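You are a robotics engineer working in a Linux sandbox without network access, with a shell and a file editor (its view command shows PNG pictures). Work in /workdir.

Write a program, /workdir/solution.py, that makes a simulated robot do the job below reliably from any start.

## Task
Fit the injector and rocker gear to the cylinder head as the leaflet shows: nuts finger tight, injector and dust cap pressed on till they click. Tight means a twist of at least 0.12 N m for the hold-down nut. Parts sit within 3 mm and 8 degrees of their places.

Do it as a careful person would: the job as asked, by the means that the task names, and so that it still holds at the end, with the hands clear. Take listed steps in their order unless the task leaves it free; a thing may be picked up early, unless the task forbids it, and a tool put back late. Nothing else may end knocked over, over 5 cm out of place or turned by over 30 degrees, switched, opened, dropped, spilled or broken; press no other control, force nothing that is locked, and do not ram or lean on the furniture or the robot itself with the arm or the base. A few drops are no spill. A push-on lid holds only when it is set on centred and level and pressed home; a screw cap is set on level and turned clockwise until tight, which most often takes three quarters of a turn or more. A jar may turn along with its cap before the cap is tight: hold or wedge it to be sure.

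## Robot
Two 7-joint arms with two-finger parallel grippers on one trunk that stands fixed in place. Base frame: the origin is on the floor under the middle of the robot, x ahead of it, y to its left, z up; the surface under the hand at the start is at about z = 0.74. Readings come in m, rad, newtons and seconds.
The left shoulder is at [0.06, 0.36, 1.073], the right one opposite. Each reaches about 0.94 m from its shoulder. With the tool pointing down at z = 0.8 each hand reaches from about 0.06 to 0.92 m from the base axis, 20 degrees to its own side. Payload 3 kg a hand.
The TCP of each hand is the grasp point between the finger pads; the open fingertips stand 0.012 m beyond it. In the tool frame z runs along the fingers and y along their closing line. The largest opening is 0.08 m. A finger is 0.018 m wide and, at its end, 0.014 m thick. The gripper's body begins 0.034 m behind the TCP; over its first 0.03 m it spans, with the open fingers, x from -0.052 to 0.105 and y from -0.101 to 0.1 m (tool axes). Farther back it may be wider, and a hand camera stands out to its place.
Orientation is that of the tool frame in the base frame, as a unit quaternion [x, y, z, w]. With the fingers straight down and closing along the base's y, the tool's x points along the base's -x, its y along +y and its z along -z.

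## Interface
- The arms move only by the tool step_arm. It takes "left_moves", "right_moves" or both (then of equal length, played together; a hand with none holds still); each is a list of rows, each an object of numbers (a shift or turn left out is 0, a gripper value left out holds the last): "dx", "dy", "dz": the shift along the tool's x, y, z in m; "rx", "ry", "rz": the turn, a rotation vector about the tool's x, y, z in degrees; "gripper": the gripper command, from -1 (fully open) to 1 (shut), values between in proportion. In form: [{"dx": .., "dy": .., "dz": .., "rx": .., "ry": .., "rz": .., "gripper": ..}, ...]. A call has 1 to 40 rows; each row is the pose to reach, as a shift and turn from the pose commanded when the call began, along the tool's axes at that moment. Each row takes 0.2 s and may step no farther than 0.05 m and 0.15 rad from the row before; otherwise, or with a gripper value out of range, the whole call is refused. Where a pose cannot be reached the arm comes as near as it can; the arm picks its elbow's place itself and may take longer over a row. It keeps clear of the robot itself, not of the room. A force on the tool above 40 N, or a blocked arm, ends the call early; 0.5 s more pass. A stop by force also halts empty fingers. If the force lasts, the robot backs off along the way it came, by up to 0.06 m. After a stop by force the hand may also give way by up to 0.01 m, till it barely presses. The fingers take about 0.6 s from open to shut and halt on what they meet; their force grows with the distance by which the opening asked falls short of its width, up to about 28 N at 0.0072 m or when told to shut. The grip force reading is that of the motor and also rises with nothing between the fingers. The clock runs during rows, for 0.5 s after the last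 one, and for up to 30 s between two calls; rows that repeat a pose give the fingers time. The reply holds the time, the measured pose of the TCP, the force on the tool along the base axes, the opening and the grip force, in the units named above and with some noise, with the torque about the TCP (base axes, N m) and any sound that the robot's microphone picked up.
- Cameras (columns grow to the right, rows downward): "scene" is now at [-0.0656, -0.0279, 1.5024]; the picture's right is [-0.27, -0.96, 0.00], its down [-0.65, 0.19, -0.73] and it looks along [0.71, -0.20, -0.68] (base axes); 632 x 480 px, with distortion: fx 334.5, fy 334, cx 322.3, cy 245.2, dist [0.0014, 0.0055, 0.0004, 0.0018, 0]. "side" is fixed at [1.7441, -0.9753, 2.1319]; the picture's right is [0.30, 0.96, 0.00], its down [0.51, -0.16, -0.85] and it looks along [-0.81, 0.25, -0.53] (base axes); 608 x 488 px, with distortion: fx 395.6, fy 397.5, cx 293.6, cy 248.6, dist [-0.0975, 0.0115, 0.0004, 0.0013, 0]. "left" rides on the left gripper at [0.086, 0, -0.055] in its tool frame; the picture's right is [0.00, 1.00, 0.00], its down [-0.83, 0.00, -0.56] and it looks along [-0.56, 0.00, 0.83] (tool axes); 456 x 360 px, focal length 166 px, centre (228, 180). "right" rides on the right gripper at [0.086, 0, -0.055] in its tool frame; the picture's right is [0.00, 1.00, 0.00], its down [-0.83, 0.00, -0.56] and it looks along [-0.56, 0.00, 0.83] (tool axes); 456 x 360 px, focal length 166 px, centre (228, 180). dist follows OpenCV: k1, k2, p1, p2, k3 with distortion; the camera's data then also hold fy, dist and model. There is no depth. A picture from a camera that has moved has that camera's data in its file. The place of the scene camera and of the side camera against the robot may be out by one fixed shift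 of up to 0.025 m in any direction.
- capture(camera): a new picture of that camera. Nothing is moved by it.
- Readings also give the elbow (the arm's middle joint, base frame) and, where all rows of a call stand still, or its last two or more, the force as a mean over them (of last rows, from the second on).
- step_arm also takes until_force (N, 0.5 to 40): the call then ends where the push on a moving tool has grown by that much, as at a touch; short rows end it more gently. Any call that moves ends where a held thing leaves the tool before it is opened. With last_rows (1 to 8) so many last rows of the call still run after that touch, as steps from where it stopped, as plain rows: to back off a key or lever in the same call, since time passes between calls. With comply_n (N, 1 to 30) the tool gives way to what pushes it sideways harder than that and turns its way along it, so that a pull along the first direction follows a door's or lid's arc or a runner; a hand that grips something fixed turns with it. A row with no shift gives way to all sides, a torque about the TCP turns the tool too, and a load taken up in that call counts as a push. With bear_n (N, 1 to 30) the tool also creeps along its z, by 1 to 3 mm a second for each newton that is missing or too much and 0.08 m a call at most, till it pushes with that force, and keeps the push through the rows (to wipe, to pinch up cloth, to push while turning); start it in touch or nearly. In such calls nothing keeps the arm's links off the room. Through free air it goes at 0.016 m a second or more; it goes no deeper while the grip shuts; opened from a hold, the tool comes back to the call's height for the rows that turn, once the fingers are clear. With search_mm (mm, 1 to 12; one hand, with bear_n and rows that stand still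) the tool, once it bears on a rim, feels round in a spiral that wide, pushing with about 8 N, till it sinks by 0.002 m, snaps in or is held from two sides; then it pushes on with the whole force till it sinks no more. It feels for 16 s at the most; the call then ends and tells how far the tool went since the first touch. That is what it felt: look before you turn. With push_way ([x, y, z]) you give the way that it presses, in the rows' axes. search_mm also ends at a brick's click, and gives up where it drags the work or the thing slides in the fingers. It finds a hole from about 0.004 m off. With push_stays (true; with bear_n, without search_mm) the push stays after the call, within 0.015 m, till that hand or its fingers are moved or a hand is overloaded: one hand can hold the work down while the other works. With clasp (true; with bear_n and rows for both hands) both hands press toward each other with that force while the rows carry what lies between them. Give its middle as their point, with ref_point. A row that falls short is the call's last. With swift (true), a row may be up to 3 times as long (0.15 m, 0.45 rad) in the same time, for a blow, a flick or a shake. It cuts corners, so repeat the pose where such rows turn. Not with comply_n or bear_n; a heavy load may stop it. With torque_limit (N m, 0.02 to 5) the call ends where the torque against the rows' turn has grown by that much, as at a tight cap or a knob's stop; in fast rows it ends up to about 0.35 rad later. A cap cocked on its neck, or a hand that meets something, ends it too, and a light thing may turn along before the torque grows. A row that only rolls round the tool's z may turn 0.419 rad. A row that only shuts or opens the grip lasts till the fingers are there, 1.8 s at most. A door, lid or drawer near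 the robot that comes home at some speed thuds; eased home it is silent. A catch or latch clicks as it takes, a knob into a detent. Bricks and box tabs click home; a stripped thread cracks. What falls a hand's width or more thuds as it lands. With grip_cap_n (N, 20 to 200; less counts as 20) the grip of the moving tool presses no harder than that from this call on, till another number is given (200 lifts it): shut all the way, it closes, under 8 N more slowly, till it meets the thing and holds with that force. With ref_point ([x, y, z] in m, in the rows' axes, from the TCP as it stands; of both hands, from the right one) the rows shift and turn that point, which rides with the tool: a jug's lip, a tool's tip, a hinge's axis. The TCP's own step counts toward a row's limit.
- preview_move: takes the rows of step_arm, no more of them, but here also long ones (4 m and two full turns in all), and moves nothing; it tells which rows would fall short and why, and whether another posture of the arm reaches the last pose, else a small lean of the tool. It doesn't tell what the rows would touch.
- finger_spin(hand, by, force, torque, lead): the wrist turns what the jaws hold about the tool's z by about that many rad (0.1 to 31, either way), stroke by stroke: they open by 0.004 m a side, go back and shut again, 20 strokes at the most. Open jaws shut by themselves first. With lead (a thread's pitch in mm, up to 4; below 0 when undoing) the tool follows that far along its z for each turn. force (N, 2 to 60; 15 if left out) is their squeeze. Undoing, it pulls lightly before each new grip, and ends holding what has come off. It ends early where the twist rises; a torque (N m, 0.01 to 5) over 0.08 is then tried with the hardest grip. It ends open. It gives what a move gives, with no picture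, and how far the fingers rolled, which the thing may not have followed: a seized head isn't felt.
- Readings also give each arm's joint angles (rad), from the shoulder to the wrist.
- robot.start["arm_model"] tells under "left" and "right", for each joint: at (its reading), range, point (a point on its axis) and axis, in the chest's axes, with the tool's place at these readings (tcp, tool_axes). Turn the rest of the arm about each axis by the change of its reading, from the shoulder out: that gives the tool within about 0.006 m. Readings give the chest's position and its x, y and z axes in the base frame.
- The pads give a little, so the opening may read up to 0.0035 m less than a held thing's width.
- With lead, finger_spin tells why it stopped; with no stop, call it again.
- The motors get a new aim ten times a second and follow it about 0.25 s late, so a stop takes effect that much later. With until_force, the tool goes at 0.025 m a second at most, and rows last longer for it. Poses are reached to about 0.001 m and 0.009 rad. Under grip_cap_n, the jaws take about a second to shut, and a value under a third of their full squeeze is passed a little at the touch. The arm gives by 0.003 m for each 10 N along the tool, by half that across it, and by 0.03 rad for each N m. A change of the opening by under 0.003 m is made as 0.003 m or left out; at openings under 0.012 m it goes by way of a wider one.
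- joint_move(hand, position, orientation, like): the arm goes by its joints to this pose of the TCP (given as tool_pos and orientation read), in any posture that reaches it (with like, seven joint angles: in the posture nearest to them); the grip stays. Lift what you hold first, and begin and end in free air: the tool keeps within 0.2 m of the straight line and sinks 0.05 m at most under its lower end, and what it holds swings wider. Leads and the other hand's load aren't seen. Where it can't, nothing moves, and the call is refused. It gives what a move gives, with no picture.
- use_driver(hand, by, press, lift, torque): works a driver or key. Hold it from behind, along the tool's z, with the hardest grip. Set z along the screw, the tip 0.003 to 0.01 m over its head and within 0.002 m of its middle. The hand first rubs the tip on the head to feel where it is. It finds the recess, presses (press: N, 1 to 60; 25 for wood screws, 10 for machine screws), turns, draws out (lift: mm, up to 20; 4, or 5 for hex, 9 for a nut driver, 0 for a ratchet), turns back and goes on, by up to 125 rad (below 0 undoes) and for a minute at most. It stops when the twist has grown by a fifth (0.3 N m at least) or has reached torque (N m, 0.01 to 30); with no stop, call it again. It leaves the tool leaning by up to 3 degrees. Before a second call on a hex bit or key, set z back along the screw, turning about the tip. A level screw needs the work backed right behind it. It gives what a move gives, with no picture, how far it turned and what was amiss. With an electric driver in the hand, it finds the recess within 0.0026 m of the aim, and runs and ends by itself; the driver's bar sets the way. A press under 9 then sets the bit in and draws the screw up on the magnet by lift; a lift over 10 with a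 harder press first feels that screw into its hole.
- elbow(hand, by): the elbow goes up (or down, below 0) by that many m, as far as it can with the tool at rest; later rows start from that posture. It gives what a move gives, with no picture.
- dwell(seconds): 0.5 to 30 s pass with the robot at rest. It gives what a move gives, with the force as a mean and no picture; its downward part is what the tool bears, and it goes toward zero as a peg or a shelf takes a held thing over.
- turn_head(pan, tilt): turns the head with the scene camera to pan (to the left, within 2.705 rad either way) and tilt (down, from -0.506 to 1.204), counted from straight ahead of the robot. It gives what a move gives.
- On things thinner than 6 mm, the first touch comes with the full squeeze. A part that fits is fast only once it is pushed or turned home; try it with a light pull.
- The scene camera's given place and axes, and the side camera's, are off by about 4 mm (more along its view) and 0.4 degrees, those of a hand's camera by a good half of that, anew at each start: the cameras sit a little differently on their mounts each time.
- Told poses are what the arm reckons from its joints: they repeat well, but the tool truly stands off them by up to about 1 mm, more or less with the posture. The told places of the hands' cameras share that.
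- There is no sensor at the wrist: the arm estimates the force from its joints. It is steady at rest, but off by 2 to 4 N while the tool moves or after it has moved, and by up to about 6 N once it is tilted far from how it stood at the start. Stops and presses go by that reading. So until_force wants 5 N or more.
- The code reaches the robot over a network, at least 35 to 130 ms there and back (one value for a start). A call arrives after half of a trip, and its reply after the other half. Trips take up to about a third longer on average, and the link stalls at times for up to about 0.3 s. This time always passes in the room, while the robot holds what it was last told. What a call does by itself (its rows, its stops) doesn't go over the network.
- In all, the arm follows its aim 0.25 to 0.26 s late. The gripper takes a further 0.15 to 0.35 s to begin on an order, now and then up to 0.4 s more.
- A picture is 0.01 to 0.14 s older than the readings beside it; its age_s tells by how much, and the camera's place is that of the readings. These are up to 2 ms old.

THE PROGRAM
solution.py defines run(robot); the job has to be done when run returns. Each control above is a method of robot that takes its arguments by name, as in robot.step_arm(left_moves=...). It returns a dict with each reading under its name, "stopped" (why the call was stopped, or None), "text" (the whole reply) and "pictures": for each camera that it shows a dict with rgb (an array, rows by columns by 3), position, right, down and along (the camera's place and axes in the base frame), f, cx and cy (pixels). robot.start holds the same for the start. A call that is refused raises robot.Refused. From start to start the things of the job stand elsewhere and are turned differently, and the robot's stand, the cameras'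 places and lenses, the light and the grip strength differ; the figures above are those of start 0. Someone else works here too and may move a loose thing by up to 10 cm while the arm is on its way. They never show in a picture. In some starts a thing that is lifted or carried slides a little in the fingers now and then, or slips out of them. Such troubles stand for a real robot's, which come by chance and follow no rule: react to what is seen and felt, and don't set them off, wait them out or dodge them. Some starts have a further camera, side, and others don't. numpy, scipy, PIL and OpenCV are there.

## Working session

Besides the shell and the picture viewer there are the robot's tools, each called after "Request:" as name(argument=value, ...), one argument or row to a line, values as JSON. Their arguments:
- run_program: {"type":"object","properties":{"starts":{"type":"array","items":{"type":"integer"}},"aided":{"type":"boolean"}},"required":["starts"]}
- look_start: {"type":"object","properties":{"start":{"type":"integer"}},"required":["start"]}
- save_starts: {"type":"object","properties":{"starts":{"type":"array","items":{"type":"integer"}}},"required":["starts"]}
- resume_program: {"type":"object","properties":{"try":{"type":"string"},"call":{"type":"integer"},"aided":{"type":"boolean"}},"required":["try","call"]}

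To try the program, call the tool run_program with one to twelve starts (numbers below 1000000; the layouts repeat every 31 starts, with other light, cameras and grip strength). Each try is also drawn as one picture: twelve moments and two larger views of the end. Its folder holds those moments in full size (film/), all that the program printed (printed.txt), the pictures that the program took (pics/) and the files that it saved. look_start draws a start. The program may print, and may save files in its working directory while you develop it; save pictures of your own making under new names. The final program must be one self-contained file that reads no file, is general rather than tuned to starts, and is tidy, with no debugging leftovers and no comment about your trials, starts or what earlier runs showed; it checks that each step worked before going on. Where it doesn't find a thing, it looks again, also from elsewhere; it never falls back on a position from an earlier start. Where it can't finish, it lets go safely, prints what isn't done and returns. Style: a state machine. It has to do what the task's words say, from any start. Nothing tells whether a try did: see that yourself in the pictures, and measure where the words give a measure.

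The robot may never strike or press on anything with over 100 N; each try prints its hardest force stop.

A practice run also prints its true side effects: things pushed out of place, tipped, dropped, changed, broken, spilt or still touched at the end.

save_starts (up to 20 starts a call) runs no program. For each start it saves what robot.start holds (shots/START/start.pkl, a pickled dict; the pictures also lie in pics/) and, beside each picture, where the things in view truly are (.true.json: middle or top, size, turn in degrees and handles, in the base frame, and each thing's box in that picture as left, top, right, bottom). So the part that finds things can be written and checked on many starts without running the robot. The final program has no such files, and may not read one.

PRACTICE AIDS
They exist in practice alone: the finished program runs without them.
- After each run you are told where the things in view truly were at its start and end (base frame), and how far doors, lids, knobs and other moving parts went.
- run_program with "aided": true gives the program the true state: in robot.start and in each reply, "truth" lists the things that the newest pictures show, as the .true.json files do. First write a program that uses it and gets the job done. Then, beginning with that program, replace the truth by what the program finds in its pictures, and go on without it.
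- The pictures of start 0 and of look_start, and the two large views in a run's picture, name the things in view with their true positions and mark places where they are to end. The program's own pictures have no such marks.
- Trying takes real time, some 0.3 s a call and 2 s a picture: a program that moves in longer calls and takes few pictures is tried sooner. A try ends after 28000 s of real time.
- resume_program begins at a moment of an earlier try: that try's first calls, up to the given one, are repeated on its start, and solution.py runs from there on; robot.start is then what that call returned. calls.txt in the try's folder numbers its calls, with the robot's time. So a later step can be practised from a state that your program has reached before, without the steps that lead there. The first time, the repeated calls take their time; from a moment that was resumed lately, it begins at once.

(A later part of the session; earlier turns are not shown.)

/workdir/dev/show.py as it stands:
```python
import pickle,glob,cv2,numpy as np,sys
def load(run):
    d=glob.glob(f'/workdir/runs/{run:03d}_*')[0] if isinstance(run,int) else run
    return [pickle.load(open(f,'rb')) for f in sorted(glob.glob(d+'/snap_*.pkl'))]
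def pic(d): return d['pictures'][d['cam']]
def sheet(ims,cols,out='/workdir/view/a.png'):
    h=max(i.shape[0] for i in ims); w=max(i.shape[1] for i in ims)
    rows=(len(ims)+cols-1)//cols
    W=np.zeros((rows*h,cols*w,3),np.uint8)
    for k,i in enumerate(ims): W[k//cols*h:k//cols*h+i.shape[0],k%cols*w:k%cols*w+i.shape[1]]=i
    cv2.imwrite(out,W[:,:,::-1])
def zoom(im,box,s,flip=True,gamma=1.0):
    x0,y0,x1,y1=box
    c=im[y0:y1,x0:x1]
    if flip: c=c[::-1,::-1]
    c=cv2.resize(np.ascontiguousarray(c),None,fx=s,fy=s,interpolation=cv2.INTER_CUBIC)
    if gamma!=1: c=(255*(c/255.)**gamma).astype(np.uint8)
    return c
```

View /workdir/view/a.png

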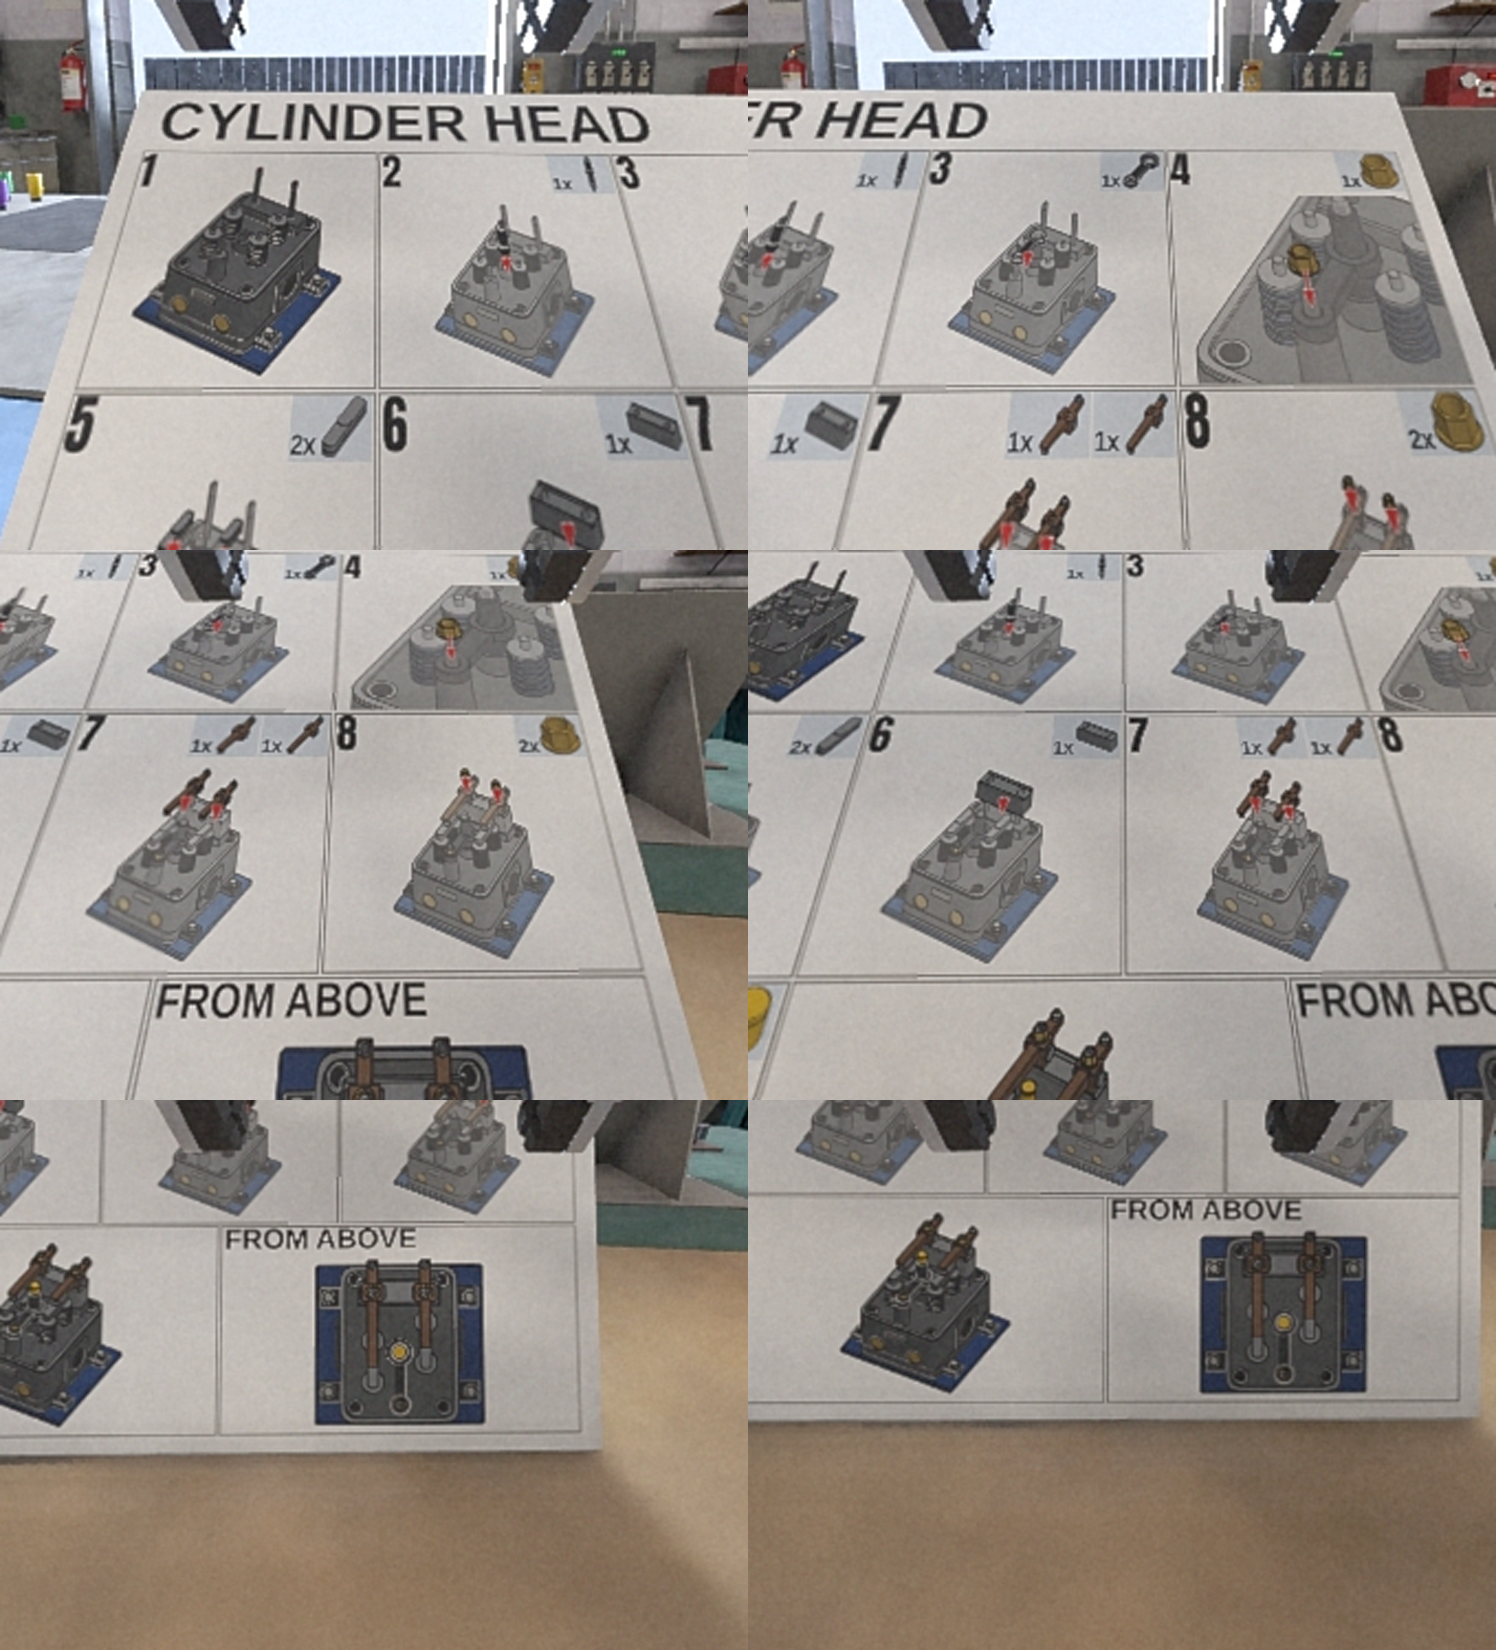

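```bash
cd /workdir; python3 - <<'E'
import sys; sys.path.insert(0,'dev')
from show import *
S=load(6)
sheet([zoom(pic(S[i])['rgb'],(108,70,348,290),2.6,gamma=0.7) for i in (8,9,11,13,15,18)],3)
sheet([zoom(pic(S[i])['rgb'],(118,90,338,270),2.3,gamma=0.8) for i in (19,20,21,23,24,25,26,28,29,30,31,32)],4,'view/b.png')
E
```

```text
(no output)
```

View /workdir/view/a.png

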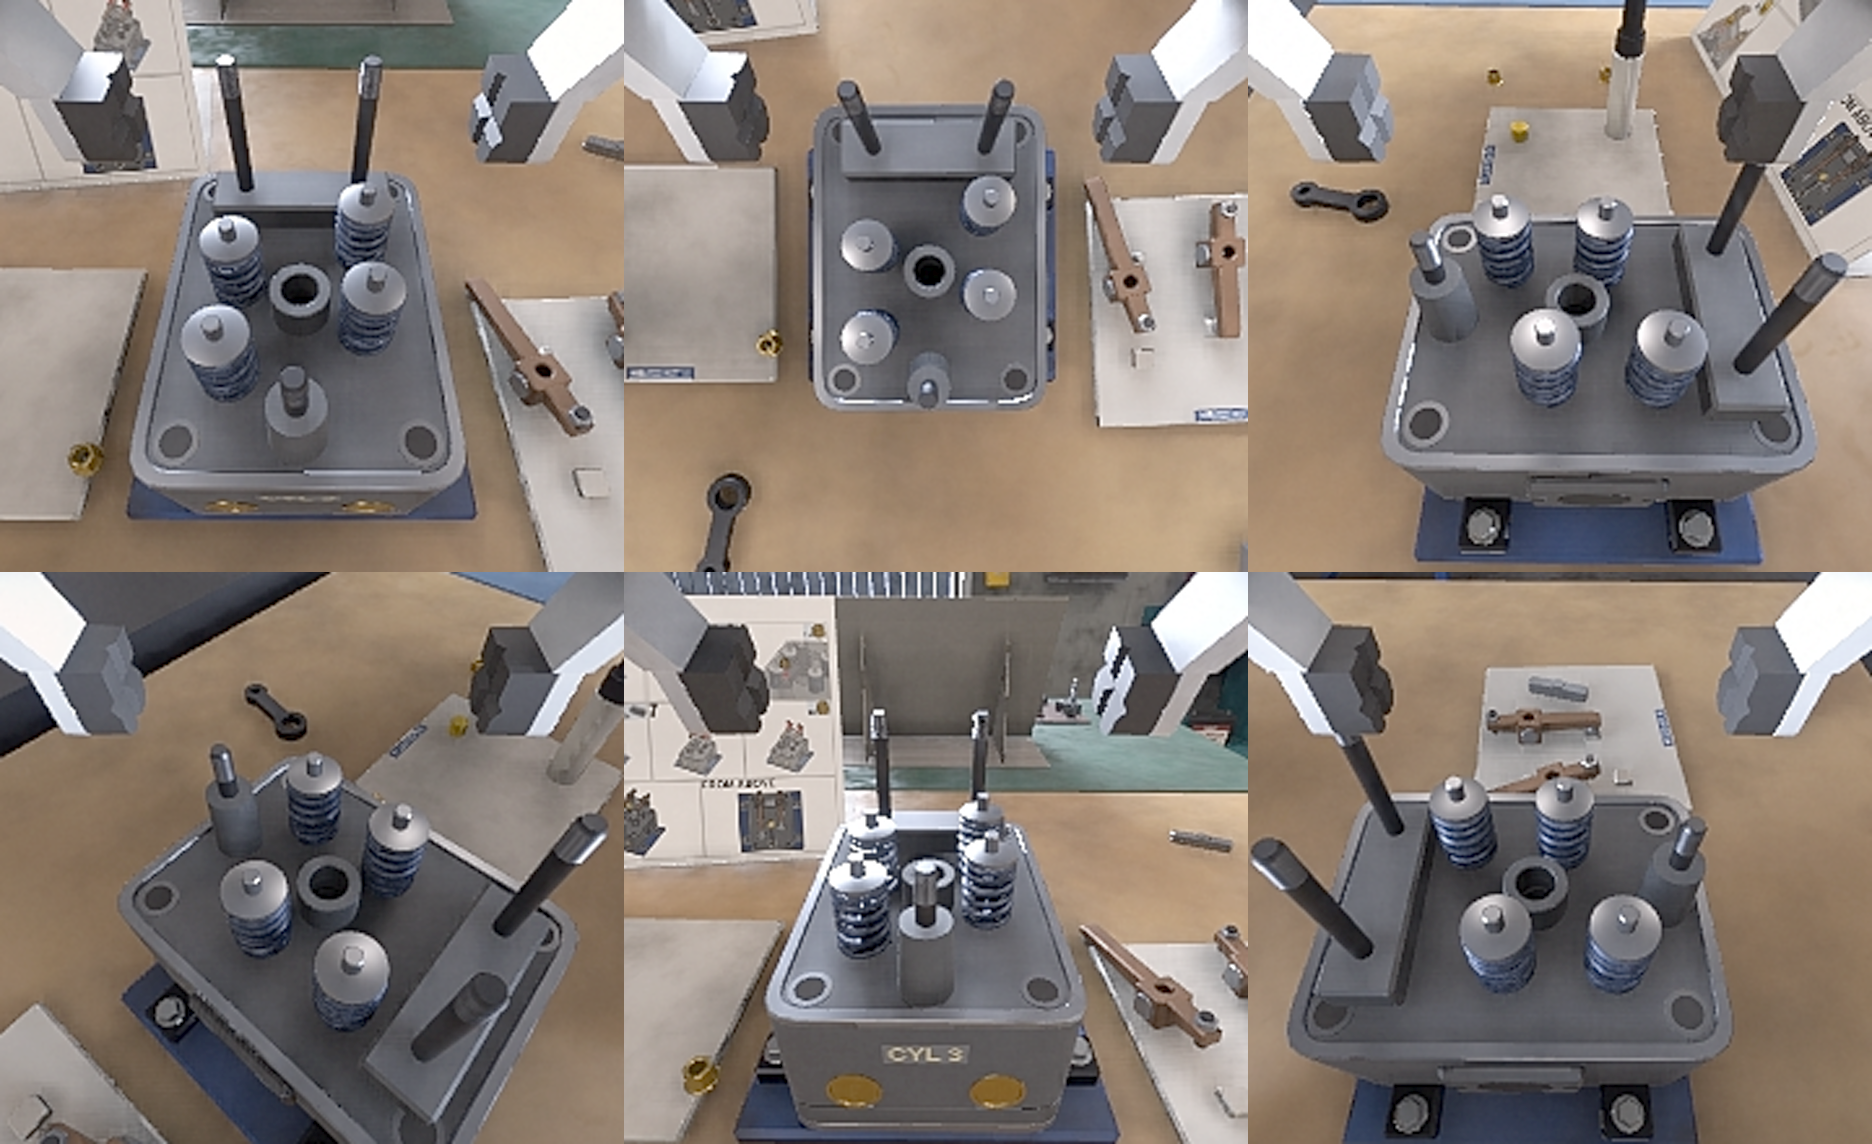

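View /workdir/view/b.png

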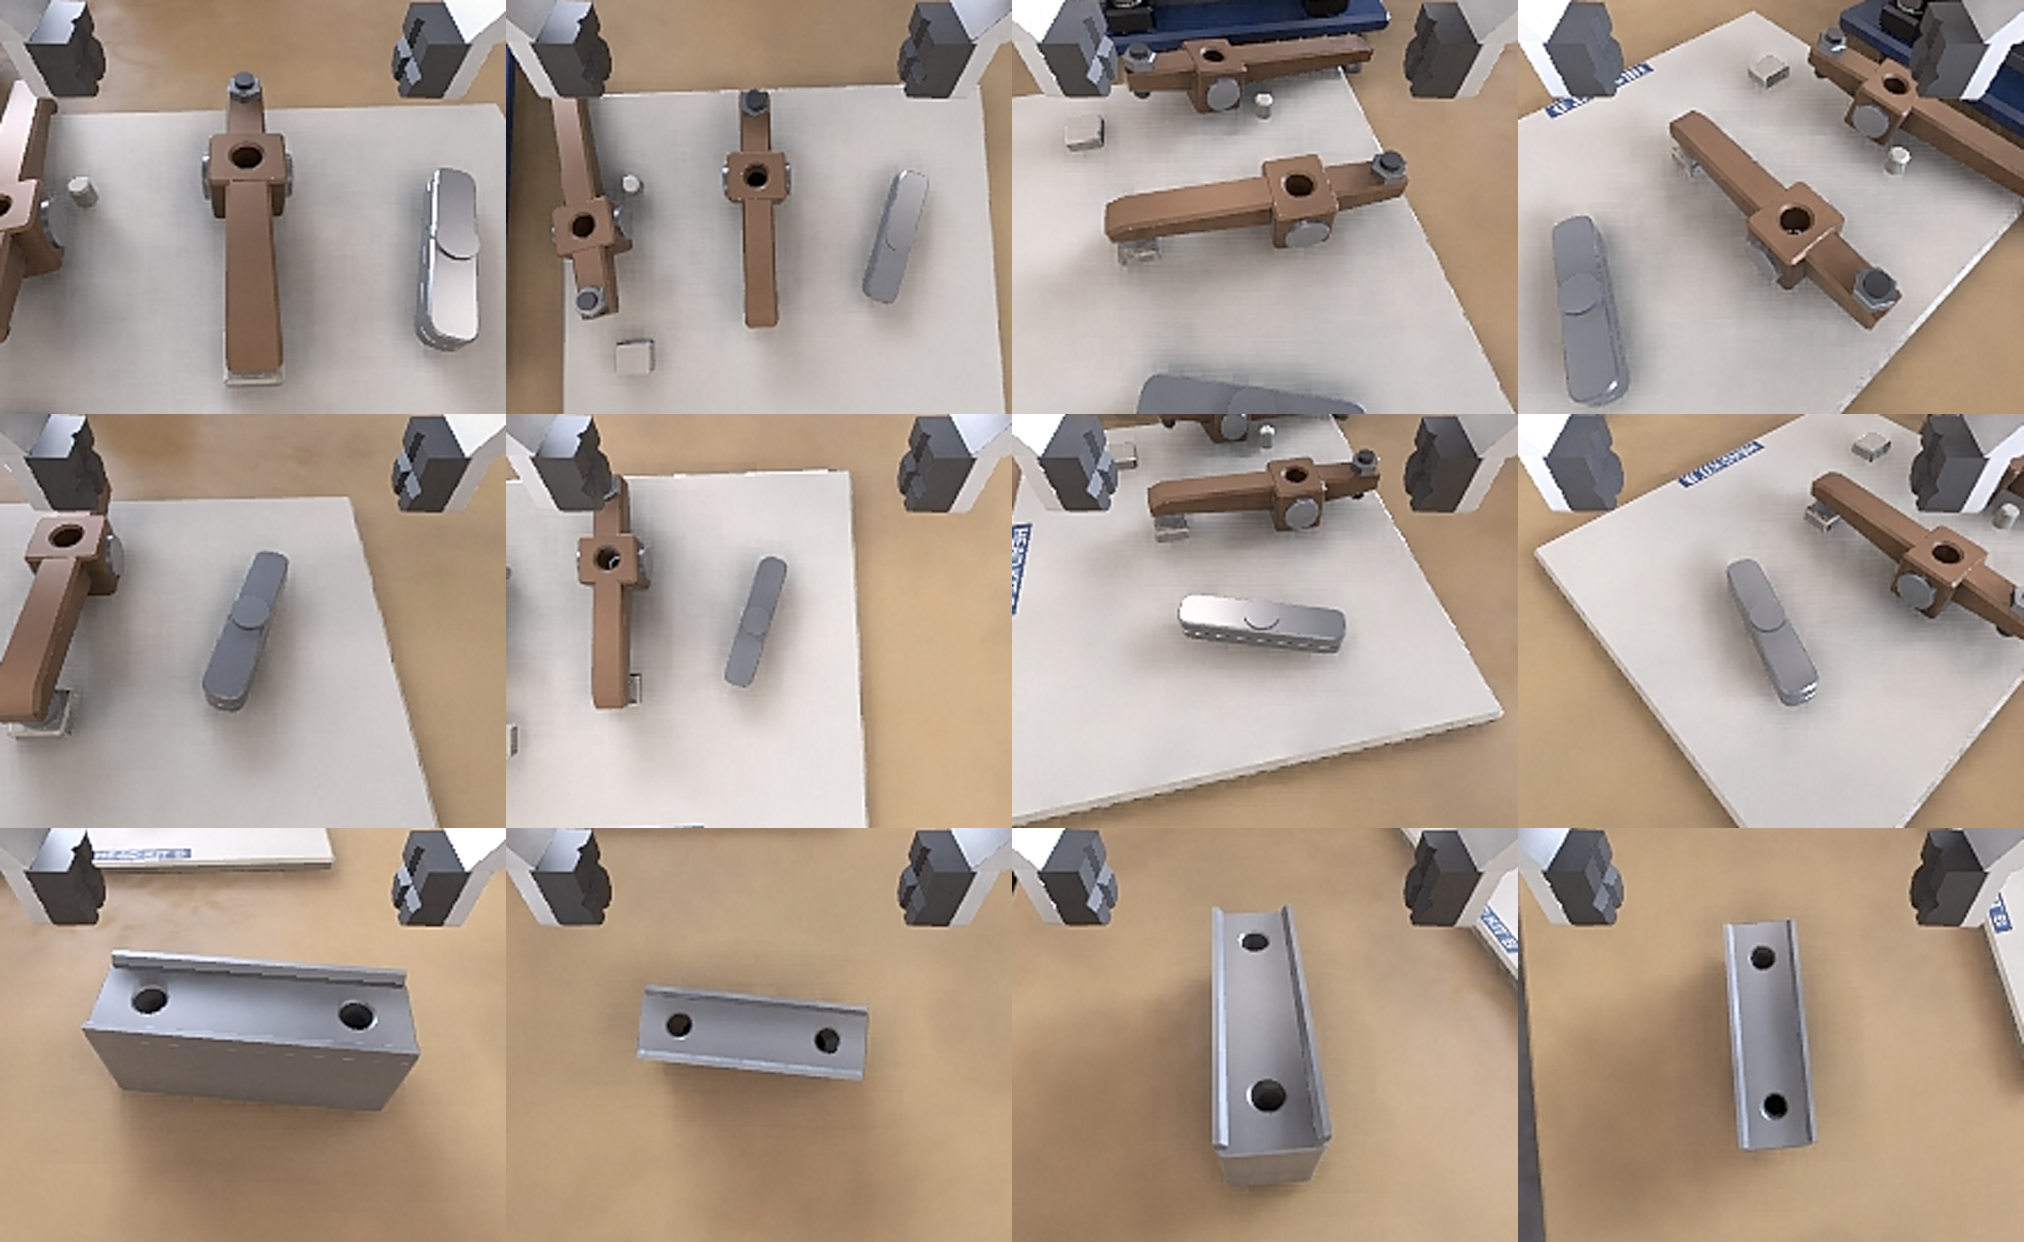

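```bash
cd /workdir; cat > dev/lib.py <<'E'
import numpy as np, pickle, cv2
from scipy.spatial.transform import Rotation as Rot, Slerp
DOWN=Rot.from_quat([0,1,0,0]).as_matrix()
def Rz(d): return Rot.from_euler('z',d,degrees=True).as_matrix()
def Ry(d): return Rot.from_euler('y',d,degrees=True).as_matrix()
def Rx(d): return Rot.from_euler('x',d,degrees=True).as_matrix()
def split(R,h):
    z=R[:,2]; ax=np.cross([0,0,-1.],z); s=np.linalg.norm(ax)
    sw=ax/s*np.arctan2(s,-z[2]) if s>1e-9 else np.zeros(3)
    M=Rot.from_rotvec(-sw).as_matrix()@R@DOWN.T
    y=np.degrees(np.arctan2(M[1,0],M[0,0])); mid=55 if h=='right' else -55
    return sw,(y-mid+180)%360-180+mid
def join(sw,y): return Rot.from_rotvec(sw).as_matrix()@Rz(y)@DOWN
class Bot:
    def __init__(s,robot):
        s.r=robot; s.last=robot.start; s.n=0; s.quiet=True
    def pose(s,h):
        return np.array(s.last[h+'_tool_pos']), Rot.from_quat(s.last[h+'_orientation']).as_matrix()
    def rows(s,h,p,R,step=0.045,turn=0.14,grip=None):
        p0,R0=s.pose(h); p=np.array(p,float)
        s0,y0=split(R0,h); s1,y1=split(R,h)
        n=int(max(1,np.ceil(np.linalg.norm(p-p0)/step),np.ceil((np.linalg.norm(s1-s0)+abs(np.radians(y1-y0)))/turn)))
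        out=[]
        for i in range(1,n+1):
            a=R0.T@(p-p0)*i/n; b=np.degrees(Rot.from_matrix(R0.T@join(s0+(s1-s0)*i/n,y0+(y1-y0)*i/n)).as_rotvec())
            r=dict(dx=a[0],dy=a[1],dz=a[2],rx=b[0],ry=b[1],rz=b[2])
            r={k:float(v) for k,v in r.items()}
            if grip is not None: r['gripper']=grip
            out.append(r)
        return out
    def move(s,h,p,R,step=0.045,turn=0.14,grip=None,**kw):
        while True:
            rows=s.rows(h,p,R,step,turn,grip)
            lim=20 if len(rows)>22 and turn>0.1 else 40
            s.last=s.r.step_arm(**{h+'_moves':rows[:lim]},**kw)
            if len(rows)<=lim or s.last['stopped']: break
        p1,R1=s.pose(h)
        if not s.quiet or s.last['stopped'] or np.linalg.norm(p1-p)>0.003:
            print('move',h,np.round(p,4),'err',np.round((p1-p)*1000,1),np.round(np.degrees(Rot.from_matrix(R1@R.T).as_rotvec()),2),s.last['stopped'],'t',s.last['time'],'F',s.last[h+'_wrist_force'])
        return s.last
    def grip(s,h,g,**kw):
        s.last=s.r.step_arm(**{h+'_moves':[{'gripper':g}]},**kw)
        print('grip',h,g,s.last[h+'_width'],s.last[h+'_grasp_force'],s.last[h+'_wrist_force'],s.last['time'])
    def snap(s,cam,tag=''):
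        r=s.r.capture(camera=cam)
        d=dict(s.last); d.update(r)
        d['tag']=tag; d['cam']=cam
        pickle.dump(d,open(f'snap_{s.n:03d}.pkl','wb')); s.n+=1
        return r['pictures'][cam]
    def aim(s,h,c,yaw,tilt,z,tag='',side=0.):
        R=Rz(yaw)@Ry(tilt)@DOWN; c=np.array(c)
        al=R@np.array([-0.56,0,0.83]); off=R@np.array([0.086,0,-0.055])
        t=(z+off[2]-c[2])/-al[2]
        s.move(h,c-al*t-off,R); s.snap(h,tag)
def cam_pose(campos,R):
    return np.array(campos)-R@np.array([0.086,0,-0.055])
E
cat dev/lib.py > solution.py; cat >> solution.py <<'E'
def run(robot):
    b=Bot(robot)
    b.move('right',[0.45,-0.40,1.10],DOWN)
    b.move('left',[0.48,0.2,1.0],DOWN)
    for name,c,yaws in (('nut',[0.547,0.192,0.747],(0,-60,60)),('cap',[0.587,0.07,0.755],(0,)),('clamp',[0.418,-0.025,0.746],(0,-70,-140))):
        for yaw in yaws:
            b.aim('left',c,yaw,0,0.81,name)
            b.aim('left',c,yaw,-25,0.80,name)
        b.aim('left',c,yaws[-1],30,0.84,name)
    b.move('left',[0.48,0.1,0.95],DOWN)
    for z,t in ((0.93,-30),(0.95,0)):
        b.aim('left',[0.694,0.081,0.87],0,t,z,'inj')
    b.move('left',[0.48,0.1,1.0],DOWN)
    def show(h,o,tag):
        # holder tilts the part toward the other camera
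        sg=1 if h=='left' else -1
        P=np.array([0.45,0.0,1.05])
        b.move(h,P+[0,sg*0.1,0],DOWN); b.snap(h,tag+' own')
        b.move(h,P,DOWN)
        Ro=Rz(sg*90)@Ry(-56)@DOWN
        al=Ro@np.array([-0.56,0,0.83])
        b.move(o,cam_pose(P-al*0.26-[0,0,0.06],Ro),Ro); b.snap(o,tag+' far')
        b.move(o,cam_pose(P-al*0.17-[0,0,0.08],Ro),Ro)
        for yaw,tl in ((sg*-90,0),(sg*-90,-45),(sg*-90,-75)):
            b.move(h,P,Rz(yaw)@Ry(tl)@DOWN); b.snap(o,tag+' other')
        b.move(o,[0.45,-sg*0.35,1.05],DOWN)
        b.move(h,P+[0,sg*0.1,0],DOWN)
    def pick(h,c,yaw,tag,cap=None):
        c=np.array(c); R=Rz(yaw)@DOWN
        b.move(h,[c[0],c[1],1.0],R); b.move(h,c+[0,0,0.03],R,grip=-0.3); b.move(h,c,R,step=0.01)
        b.snap(h,tag+' pre')
        b.grip(h,1); b.snap(h,tag+' held')
        b.move(h,[c[0],c[1],1.02],R)
        show(h,'right' if h=='left' else 'left',tag)
        b.move(h,[c[0],c[1],1.02],R); b.move(h,c+[0,0,0.02],R); b.move(h,c+[0,0,0.001],R,step=0.005,until_force=8); b.grip(h,-0.3); b.move(h,[c[0],c[1],1.0],R)
    pick('left',[0.547,0.192,0.755],0,'nut')
    pick('left',[0.587,0.07,0.763],0,'cap')
    pick('left',[0.418,-0.025,0.753],-12,'clamp')
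    pick('left',[0.694,0.081,0.885],0,'inj')
    b.move('left',[0.45,0.35,1.05],DOWN)
    pick('right',[0.63,-0.525,0.761],-17,'bridge')
    pick('right',[0.644,-0.455,0.775],2,'short')
    pick('right',[0.382,-0.535,0.772],85,'ped')
E
```

```text
(no output)
```

Request:
run_program(
  starts=[0],
  aided=true,
)

```text
start 0: the program ran to its end; ended at 340 s after 225 calls; force stops 1, the hardest at 40 N; side effects: none; picture: runs/007_start0/film.png
truly, at the start (base frame, m): injector clamp middle [0.418, -0.025, 0.746], turned -102.0 degrees; valve bridge middle [0.897, -0.543, 0.747], turned 156.0 degrees; long rocker arm middle [0.658, -0.367, 0.76], turned 105.0 degrees; valve bridge middle [0.63, -0.525, 0.755], turned 73.0 degrees; short rocker arm middle [0.644, -0.455, 0.763], turned -88.0 degrees; rocker pedestal middle [0.382, -0.535, 0.761], turned 85.0 degrees; new injector middle [0.694, 0.081, 0.831], turned -90.0 degrees; dust cap middle [0.587, 0.07, 0.755], turned -174.0 degrees; hold-down nut middle [0.688, 0.199, 0.747], turned -164.0 degrees; hold-down nut middle [0.582, -0.07, 0.754], turned -115.0 degrees; hold-down nut middle [0.547, 0.192, 0.747], turned -171.0 degrees; head kit board middle [0.611, -0.466, 0.749], turned -88.0 degrees; head kit board middle [0.643, 0.027, 0.788], turned -90.0 degrees; leaflet middle [0.929, 0.109, 0.873], turned -84.0 degrees
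truly, at the end (base frame, m): injector clamp middle [0.419, -0.025, 0.746], turned -103.0 degrees; valve bridge middle [0.897, -0.543, 0.747], turned 156.0 degrees; long rocker arm middle [0.658, -0.367, 0.76], turned 105.0 degrees; valve bridge middle [0.629, -0.526, 0.755], turned 73.0 degrees; short rocker arm middle [0.645, -0.456, 0.763], turned -88.0 degrees; rocker pedestal middle [0.382, -0.535, 0.761], turned 85.0 degrees; new injector middle [0.693, 0.082, 0.831], turned -85.0 degrees; dust cap middle [0.588, 0.071, 0.755], turned -174.0 degrees; hold-down nut middle [0.688, 0.199, 0.747], turned -164.0 degrees; hold-down nut middle [0.582, -0.071, 0.754], turned -119.0 degrees; hold-down nut middle [0.546, 0.192, 0.747], turned -166.0 degrees; head kit board middle [0.611, -0.466, 0.749], turned -88.0 degrees; slimy water screen middle [0.59, 0.65, 0.752], turned -90.0 degrees
grip left 1 0.0162 28.2 [-1.5, 0.1, -0.4] 55.0
grip left -0.3 0.0519 0.0 [-0.9, -0.4, -1.0] 86.3
grip left 1 0.0168 28.6 [-0.7, 0.5, 0.3] 93.5
grip left -0.3 0.0516 0.0 [-0.9, 1.1, 0.0] 125.3
grip left 1 0.0168 28.0 [-2.0, 0.3, -0.8] 132.9
grip left -0.3 0.0516 0.0 [-1.6, 1.9, -0.2] 164.0
grip left 1 0.0198 27.5 [-0.8, 2.5, -1.0] 172.2
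move left [0.694 0.081 0.905] err [ 5.4 -0.7 35.6] [-0.11 -0.8   0.  ] stopped in row 3 (left hand): the force on the tool passed its limit at 40 N (the readings are from after the stop); the commanded pose is now the measured one t 201.2 F [0.4, -0.3, -3.2]
move left [0.694 0.081 0.886] err [ 3.5  0.3 24.9] [-0.23 -0.57  0.  ] stopped in row 8 (left hand): the force on the tool changed by as much as was asked; the commanded pose now lies on the row's line, as far along as the tool got t 203.3 F [-0.2, 0.9, -4.4]
grip left -0.3 0.0519 0.1 [-1.2, 0.7, 0.9] 204.7
grip right 1 0.0147 27.9 [-1.1, -0.3, 1.7] 214.4
move right [ 0.45 -0.1   1.05] err [-1.7 -0.9  4. ] [ 0.34 -0.11  0.  ] None t 219.0 F [1.6, -0.7, -0.8]
move right [ 0.63  -0.525  0.762] err [-0.3 -0.5 -1. ] [ 0.23 -0.03  0.32] stopped in row 4 (right hand): the force on the tool changed by as much as was asked; the commanded pose now lies on the row's line, as far along as the tool got t 247.6 F [0.2, -1.7, 0.9]
grip right -0.3 0.0519 0.0 [-0.6, -1.3, 1.0] 248.8
grip right 1 0.0327 28.4 [1.1, -0.7, 1.5] 256.3
grip right -0.3 0.0519 0.0 [0.7, 1.4, 2.6] 291.7
grip right 1 0.033 28.1 [0.5, 0.0, 2.8] 302.6
grip right -0.3 0.0519 0.1 [0.9, -1.4, -0.2] 337.6
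```

```bash
cd /workdir; cat runs/007*/printed.txt | cut -c1-220
```

```text
grip left 1 0.0162 28.2 [-1.5, 0.1, -0.4] 55.0
grip left -0.3 0.0519 0.0 [-0.9, -0.4, -1.0] 86.3
grip left 1 0.0168 28.6 [-0.7, 0.5, 0.3] 93.5
grip left -0.3 0.0516 0.0 [-0.9, 1.1, 0.0] 125.3
grip left 1 0.0168 28.0 [-2.0, 0.3, -0.8] 132.9
grip left -0.3 0.0516 0.0 [-1.6, 1.9, -0.2] 164.0
grip left 1 0.0198 27.5 [-0.8, 2.5, -1.0] 172.2
move left [0.694 0.081 0.905] err [ 5.4 -0.7 35.6] [-0.11 -0.8   0.  ] stopped in row 3 (left hand): the force on the tool passed its limit at 40 N (the readings are from after the stop); the commanded pose is now the me
move left [0.694 0.081 0.886] err [ 3.5  0.3 24.9] [-0.23 -0.57  0.  ] stopped in row 8 (left hand): the force on the tool changed by as much as was asked; the commanded pose now lies on the row's line, as far along as t
grip left -0.3 0.0519 0.1 [-1.2, 0.7, 0.9] 204.7
grip right 1 0.0147 27.9 [-1.1, -0.3, 1.7] 214.4
move right [ 0.45 -0.1   1.05] err [-1.7 -0.9  4. ] [ 0.34 -0.11  0.  ] None t 219.0 F [1.6, -0.7, -0.8]
move right [ 0.63  -0.525  0.762] err [-0.3 -0.5 -1. ] [ 0.23 -0.03  0.32] stopped in row 4 (right hand): the force on the tool changed by as much as was asked; the commanded pose now lies on the row's line, as far along
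grip right -0.3 0.0519 0.0 [-0.6, -1.3, 1.0] 248.8
grip right 1 0.0327 28.4 [1.1, -0.7, 1.5] 256.3
grip right -0.3 0.0519 0.0 [0.7, 1.4, 2.6] 291.7
grip right 1 0.033 28.1 [0.5, 0.0, 2.8] 302.6
grip right -0.3 0.0519 0.1 [0.9, -1.4, -0.2] 337.6
```

```bash
cd /workdir; python3 - <<'E'
import sys; sys.path.insert(0,'dev')
from show import *
S=load(7)
print([(i,d['tag']) for i,d in enumerate(S)])
ims=[zoom(pic(S[i])['rgb'],(198,150,258,210),6,gamma=0.8) for i in (0,1,2,3,5,6,7,8,9)]
ims+=[zoom(pic(S[i])['rgb'],(138,90,318,270),2,gamma=0.7) for i in (10,12,13,16,17,18)]
sheet(ims,5)
E
```

```text
[(0, 'nut'), (1, 'nut'), (2, 'nut'), (3, 'nut'), (4, 'nut'), (5, 'nut'), (6, 'nut'), (7, 'cap'), (8, 'cap'), (9, 'cap'), (10, 'clamp'), (11, 'clamp'), (12, 'clamp'), (13, 'clamp'), (14, 'clamp'), (15, 'clamp'), (16, 'clamp'), (17, 'inj'), (18, 'inj'), (19, 'nut pre'), (20, 'nut held'), (21, 'nut own'), (22, 'nut far'), (23, 'nut other'), (24, 'nut other'), (25, 'nut other'), (26, 'cap pre'), (27, 'cap held'), (28, 'cap own'), (29, 'cap far'), (30, 'cap other'), (31, 'cap other'), (32, 'cap other'), (33, 'clamp pre'), (34, 'clamp held'), (35, 'clamp own'), (36, 'clamp far'), (37, 'clamp other'), (38, 'clamp other'), (39, 'clamp other'), (40, 'inj pre'), (41, 'inj held'), (42, 'inj own'), (43, 'inj far'), (44, 'inj other'), (45, 'inj other'), (46, 'inj other'), (47, 'bridge pre'), (48, 'bridge held'), (49, 'bridge own'), (50, 'bridge far'), (51, 'bridge other'), (52, 'bridge other'), (53, 'bridge other'), (54, 'short pre'), (55, 'short held'), (56, 'short own'), (57, 'short far'), (58, 'short other'), (59, 'short other'), (60, 'short other'), (61, 'ped pre'), (62, 'ped held'), (63, 'ped own'), (64, 'ped far'), (65, 'ped other'), (66, 'ped other'), (67, 'ped other')]
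```

View /workdir/view/a.png

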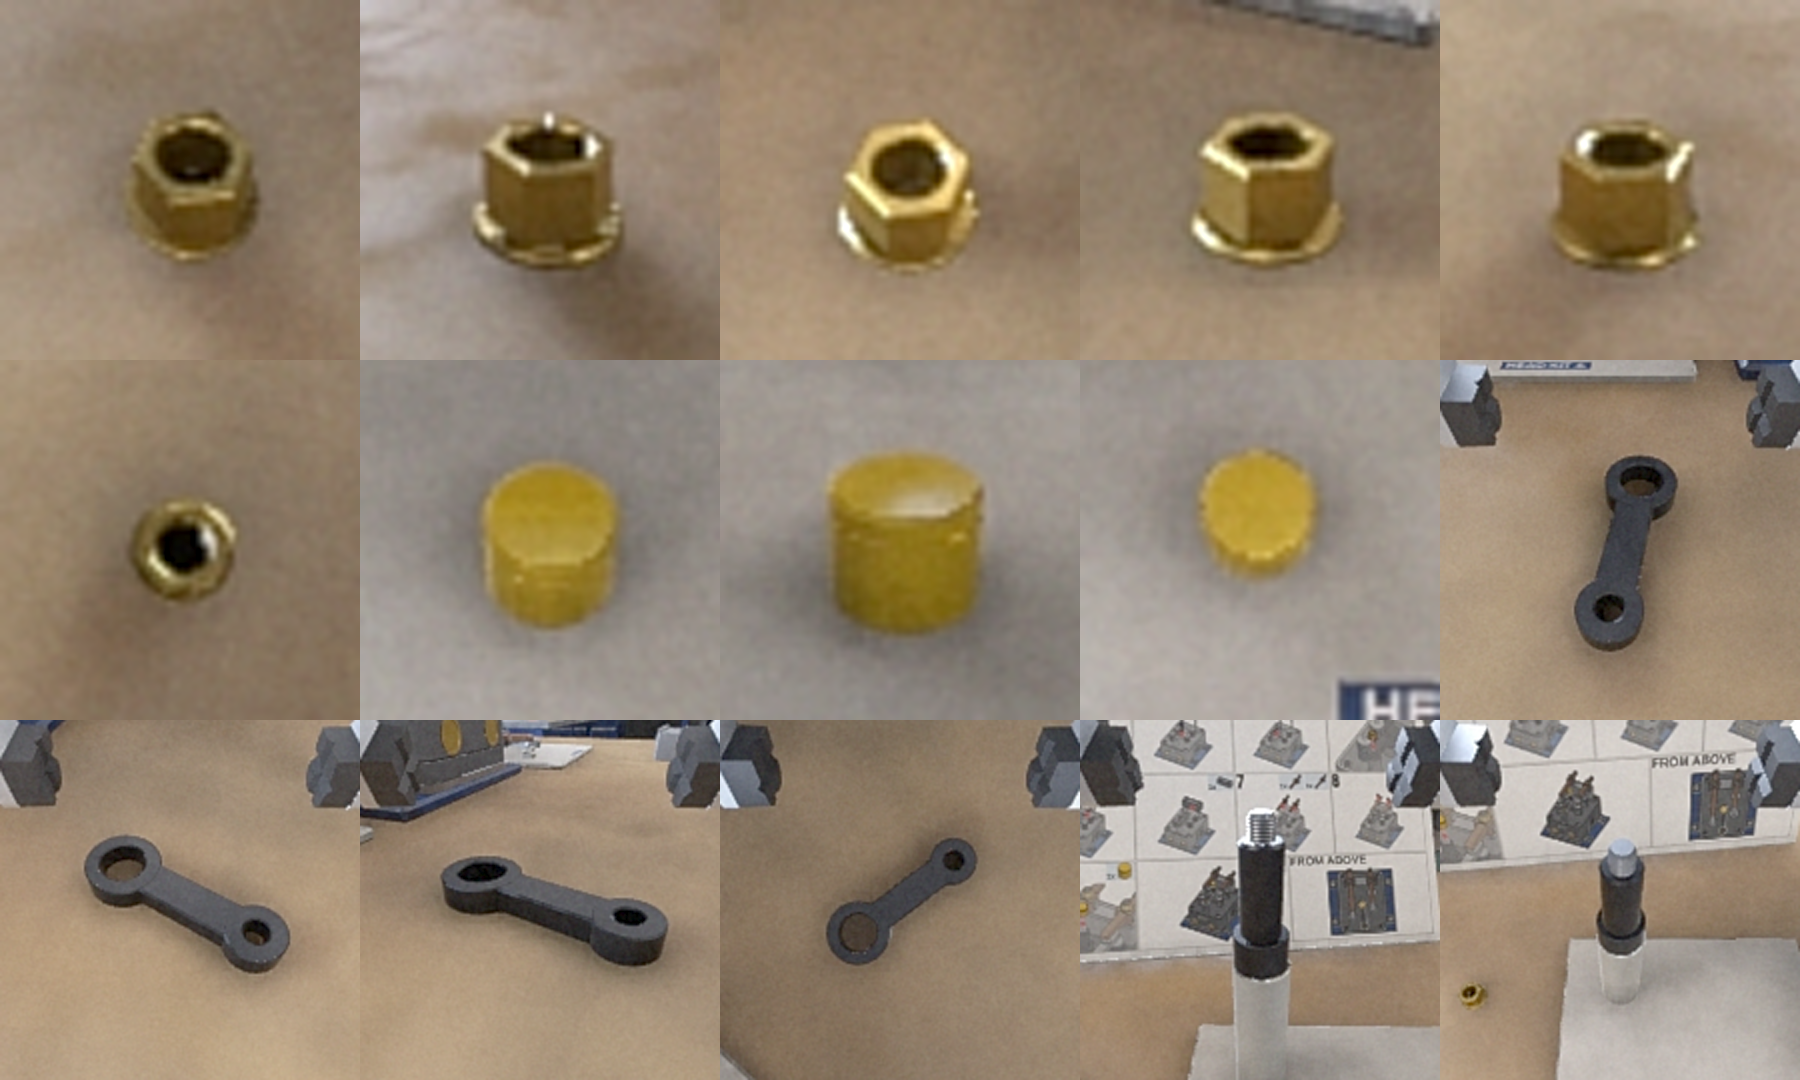

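```bash
cd /workdir; python3 - <<'E'
import sys; sys.path.insert(0,'dev')
from show import *
S=load(7)
ims=[]
for k in (19,26,33,40,47,54,61):
    ims+=[zoom(pic(S[k+2])['rgb'],(158,170,298,310),2.2,gamma=0.8)]
    ims+=[zoom(pic(S[k+j])['rgb'],(158,130,298,270),2.2,gamma=0.7) for j in (4,5,6)]
sheet(ims[:16],4); sheet(ims[16:],4,'view/b.png')
sheet([zoom(pic(S[k])['rgb'],(0,0,456,360),1.6,gamma=0.8) for k in (22,43,44,57)],2,'view/c.png')
E
```

```text
(no output)
```

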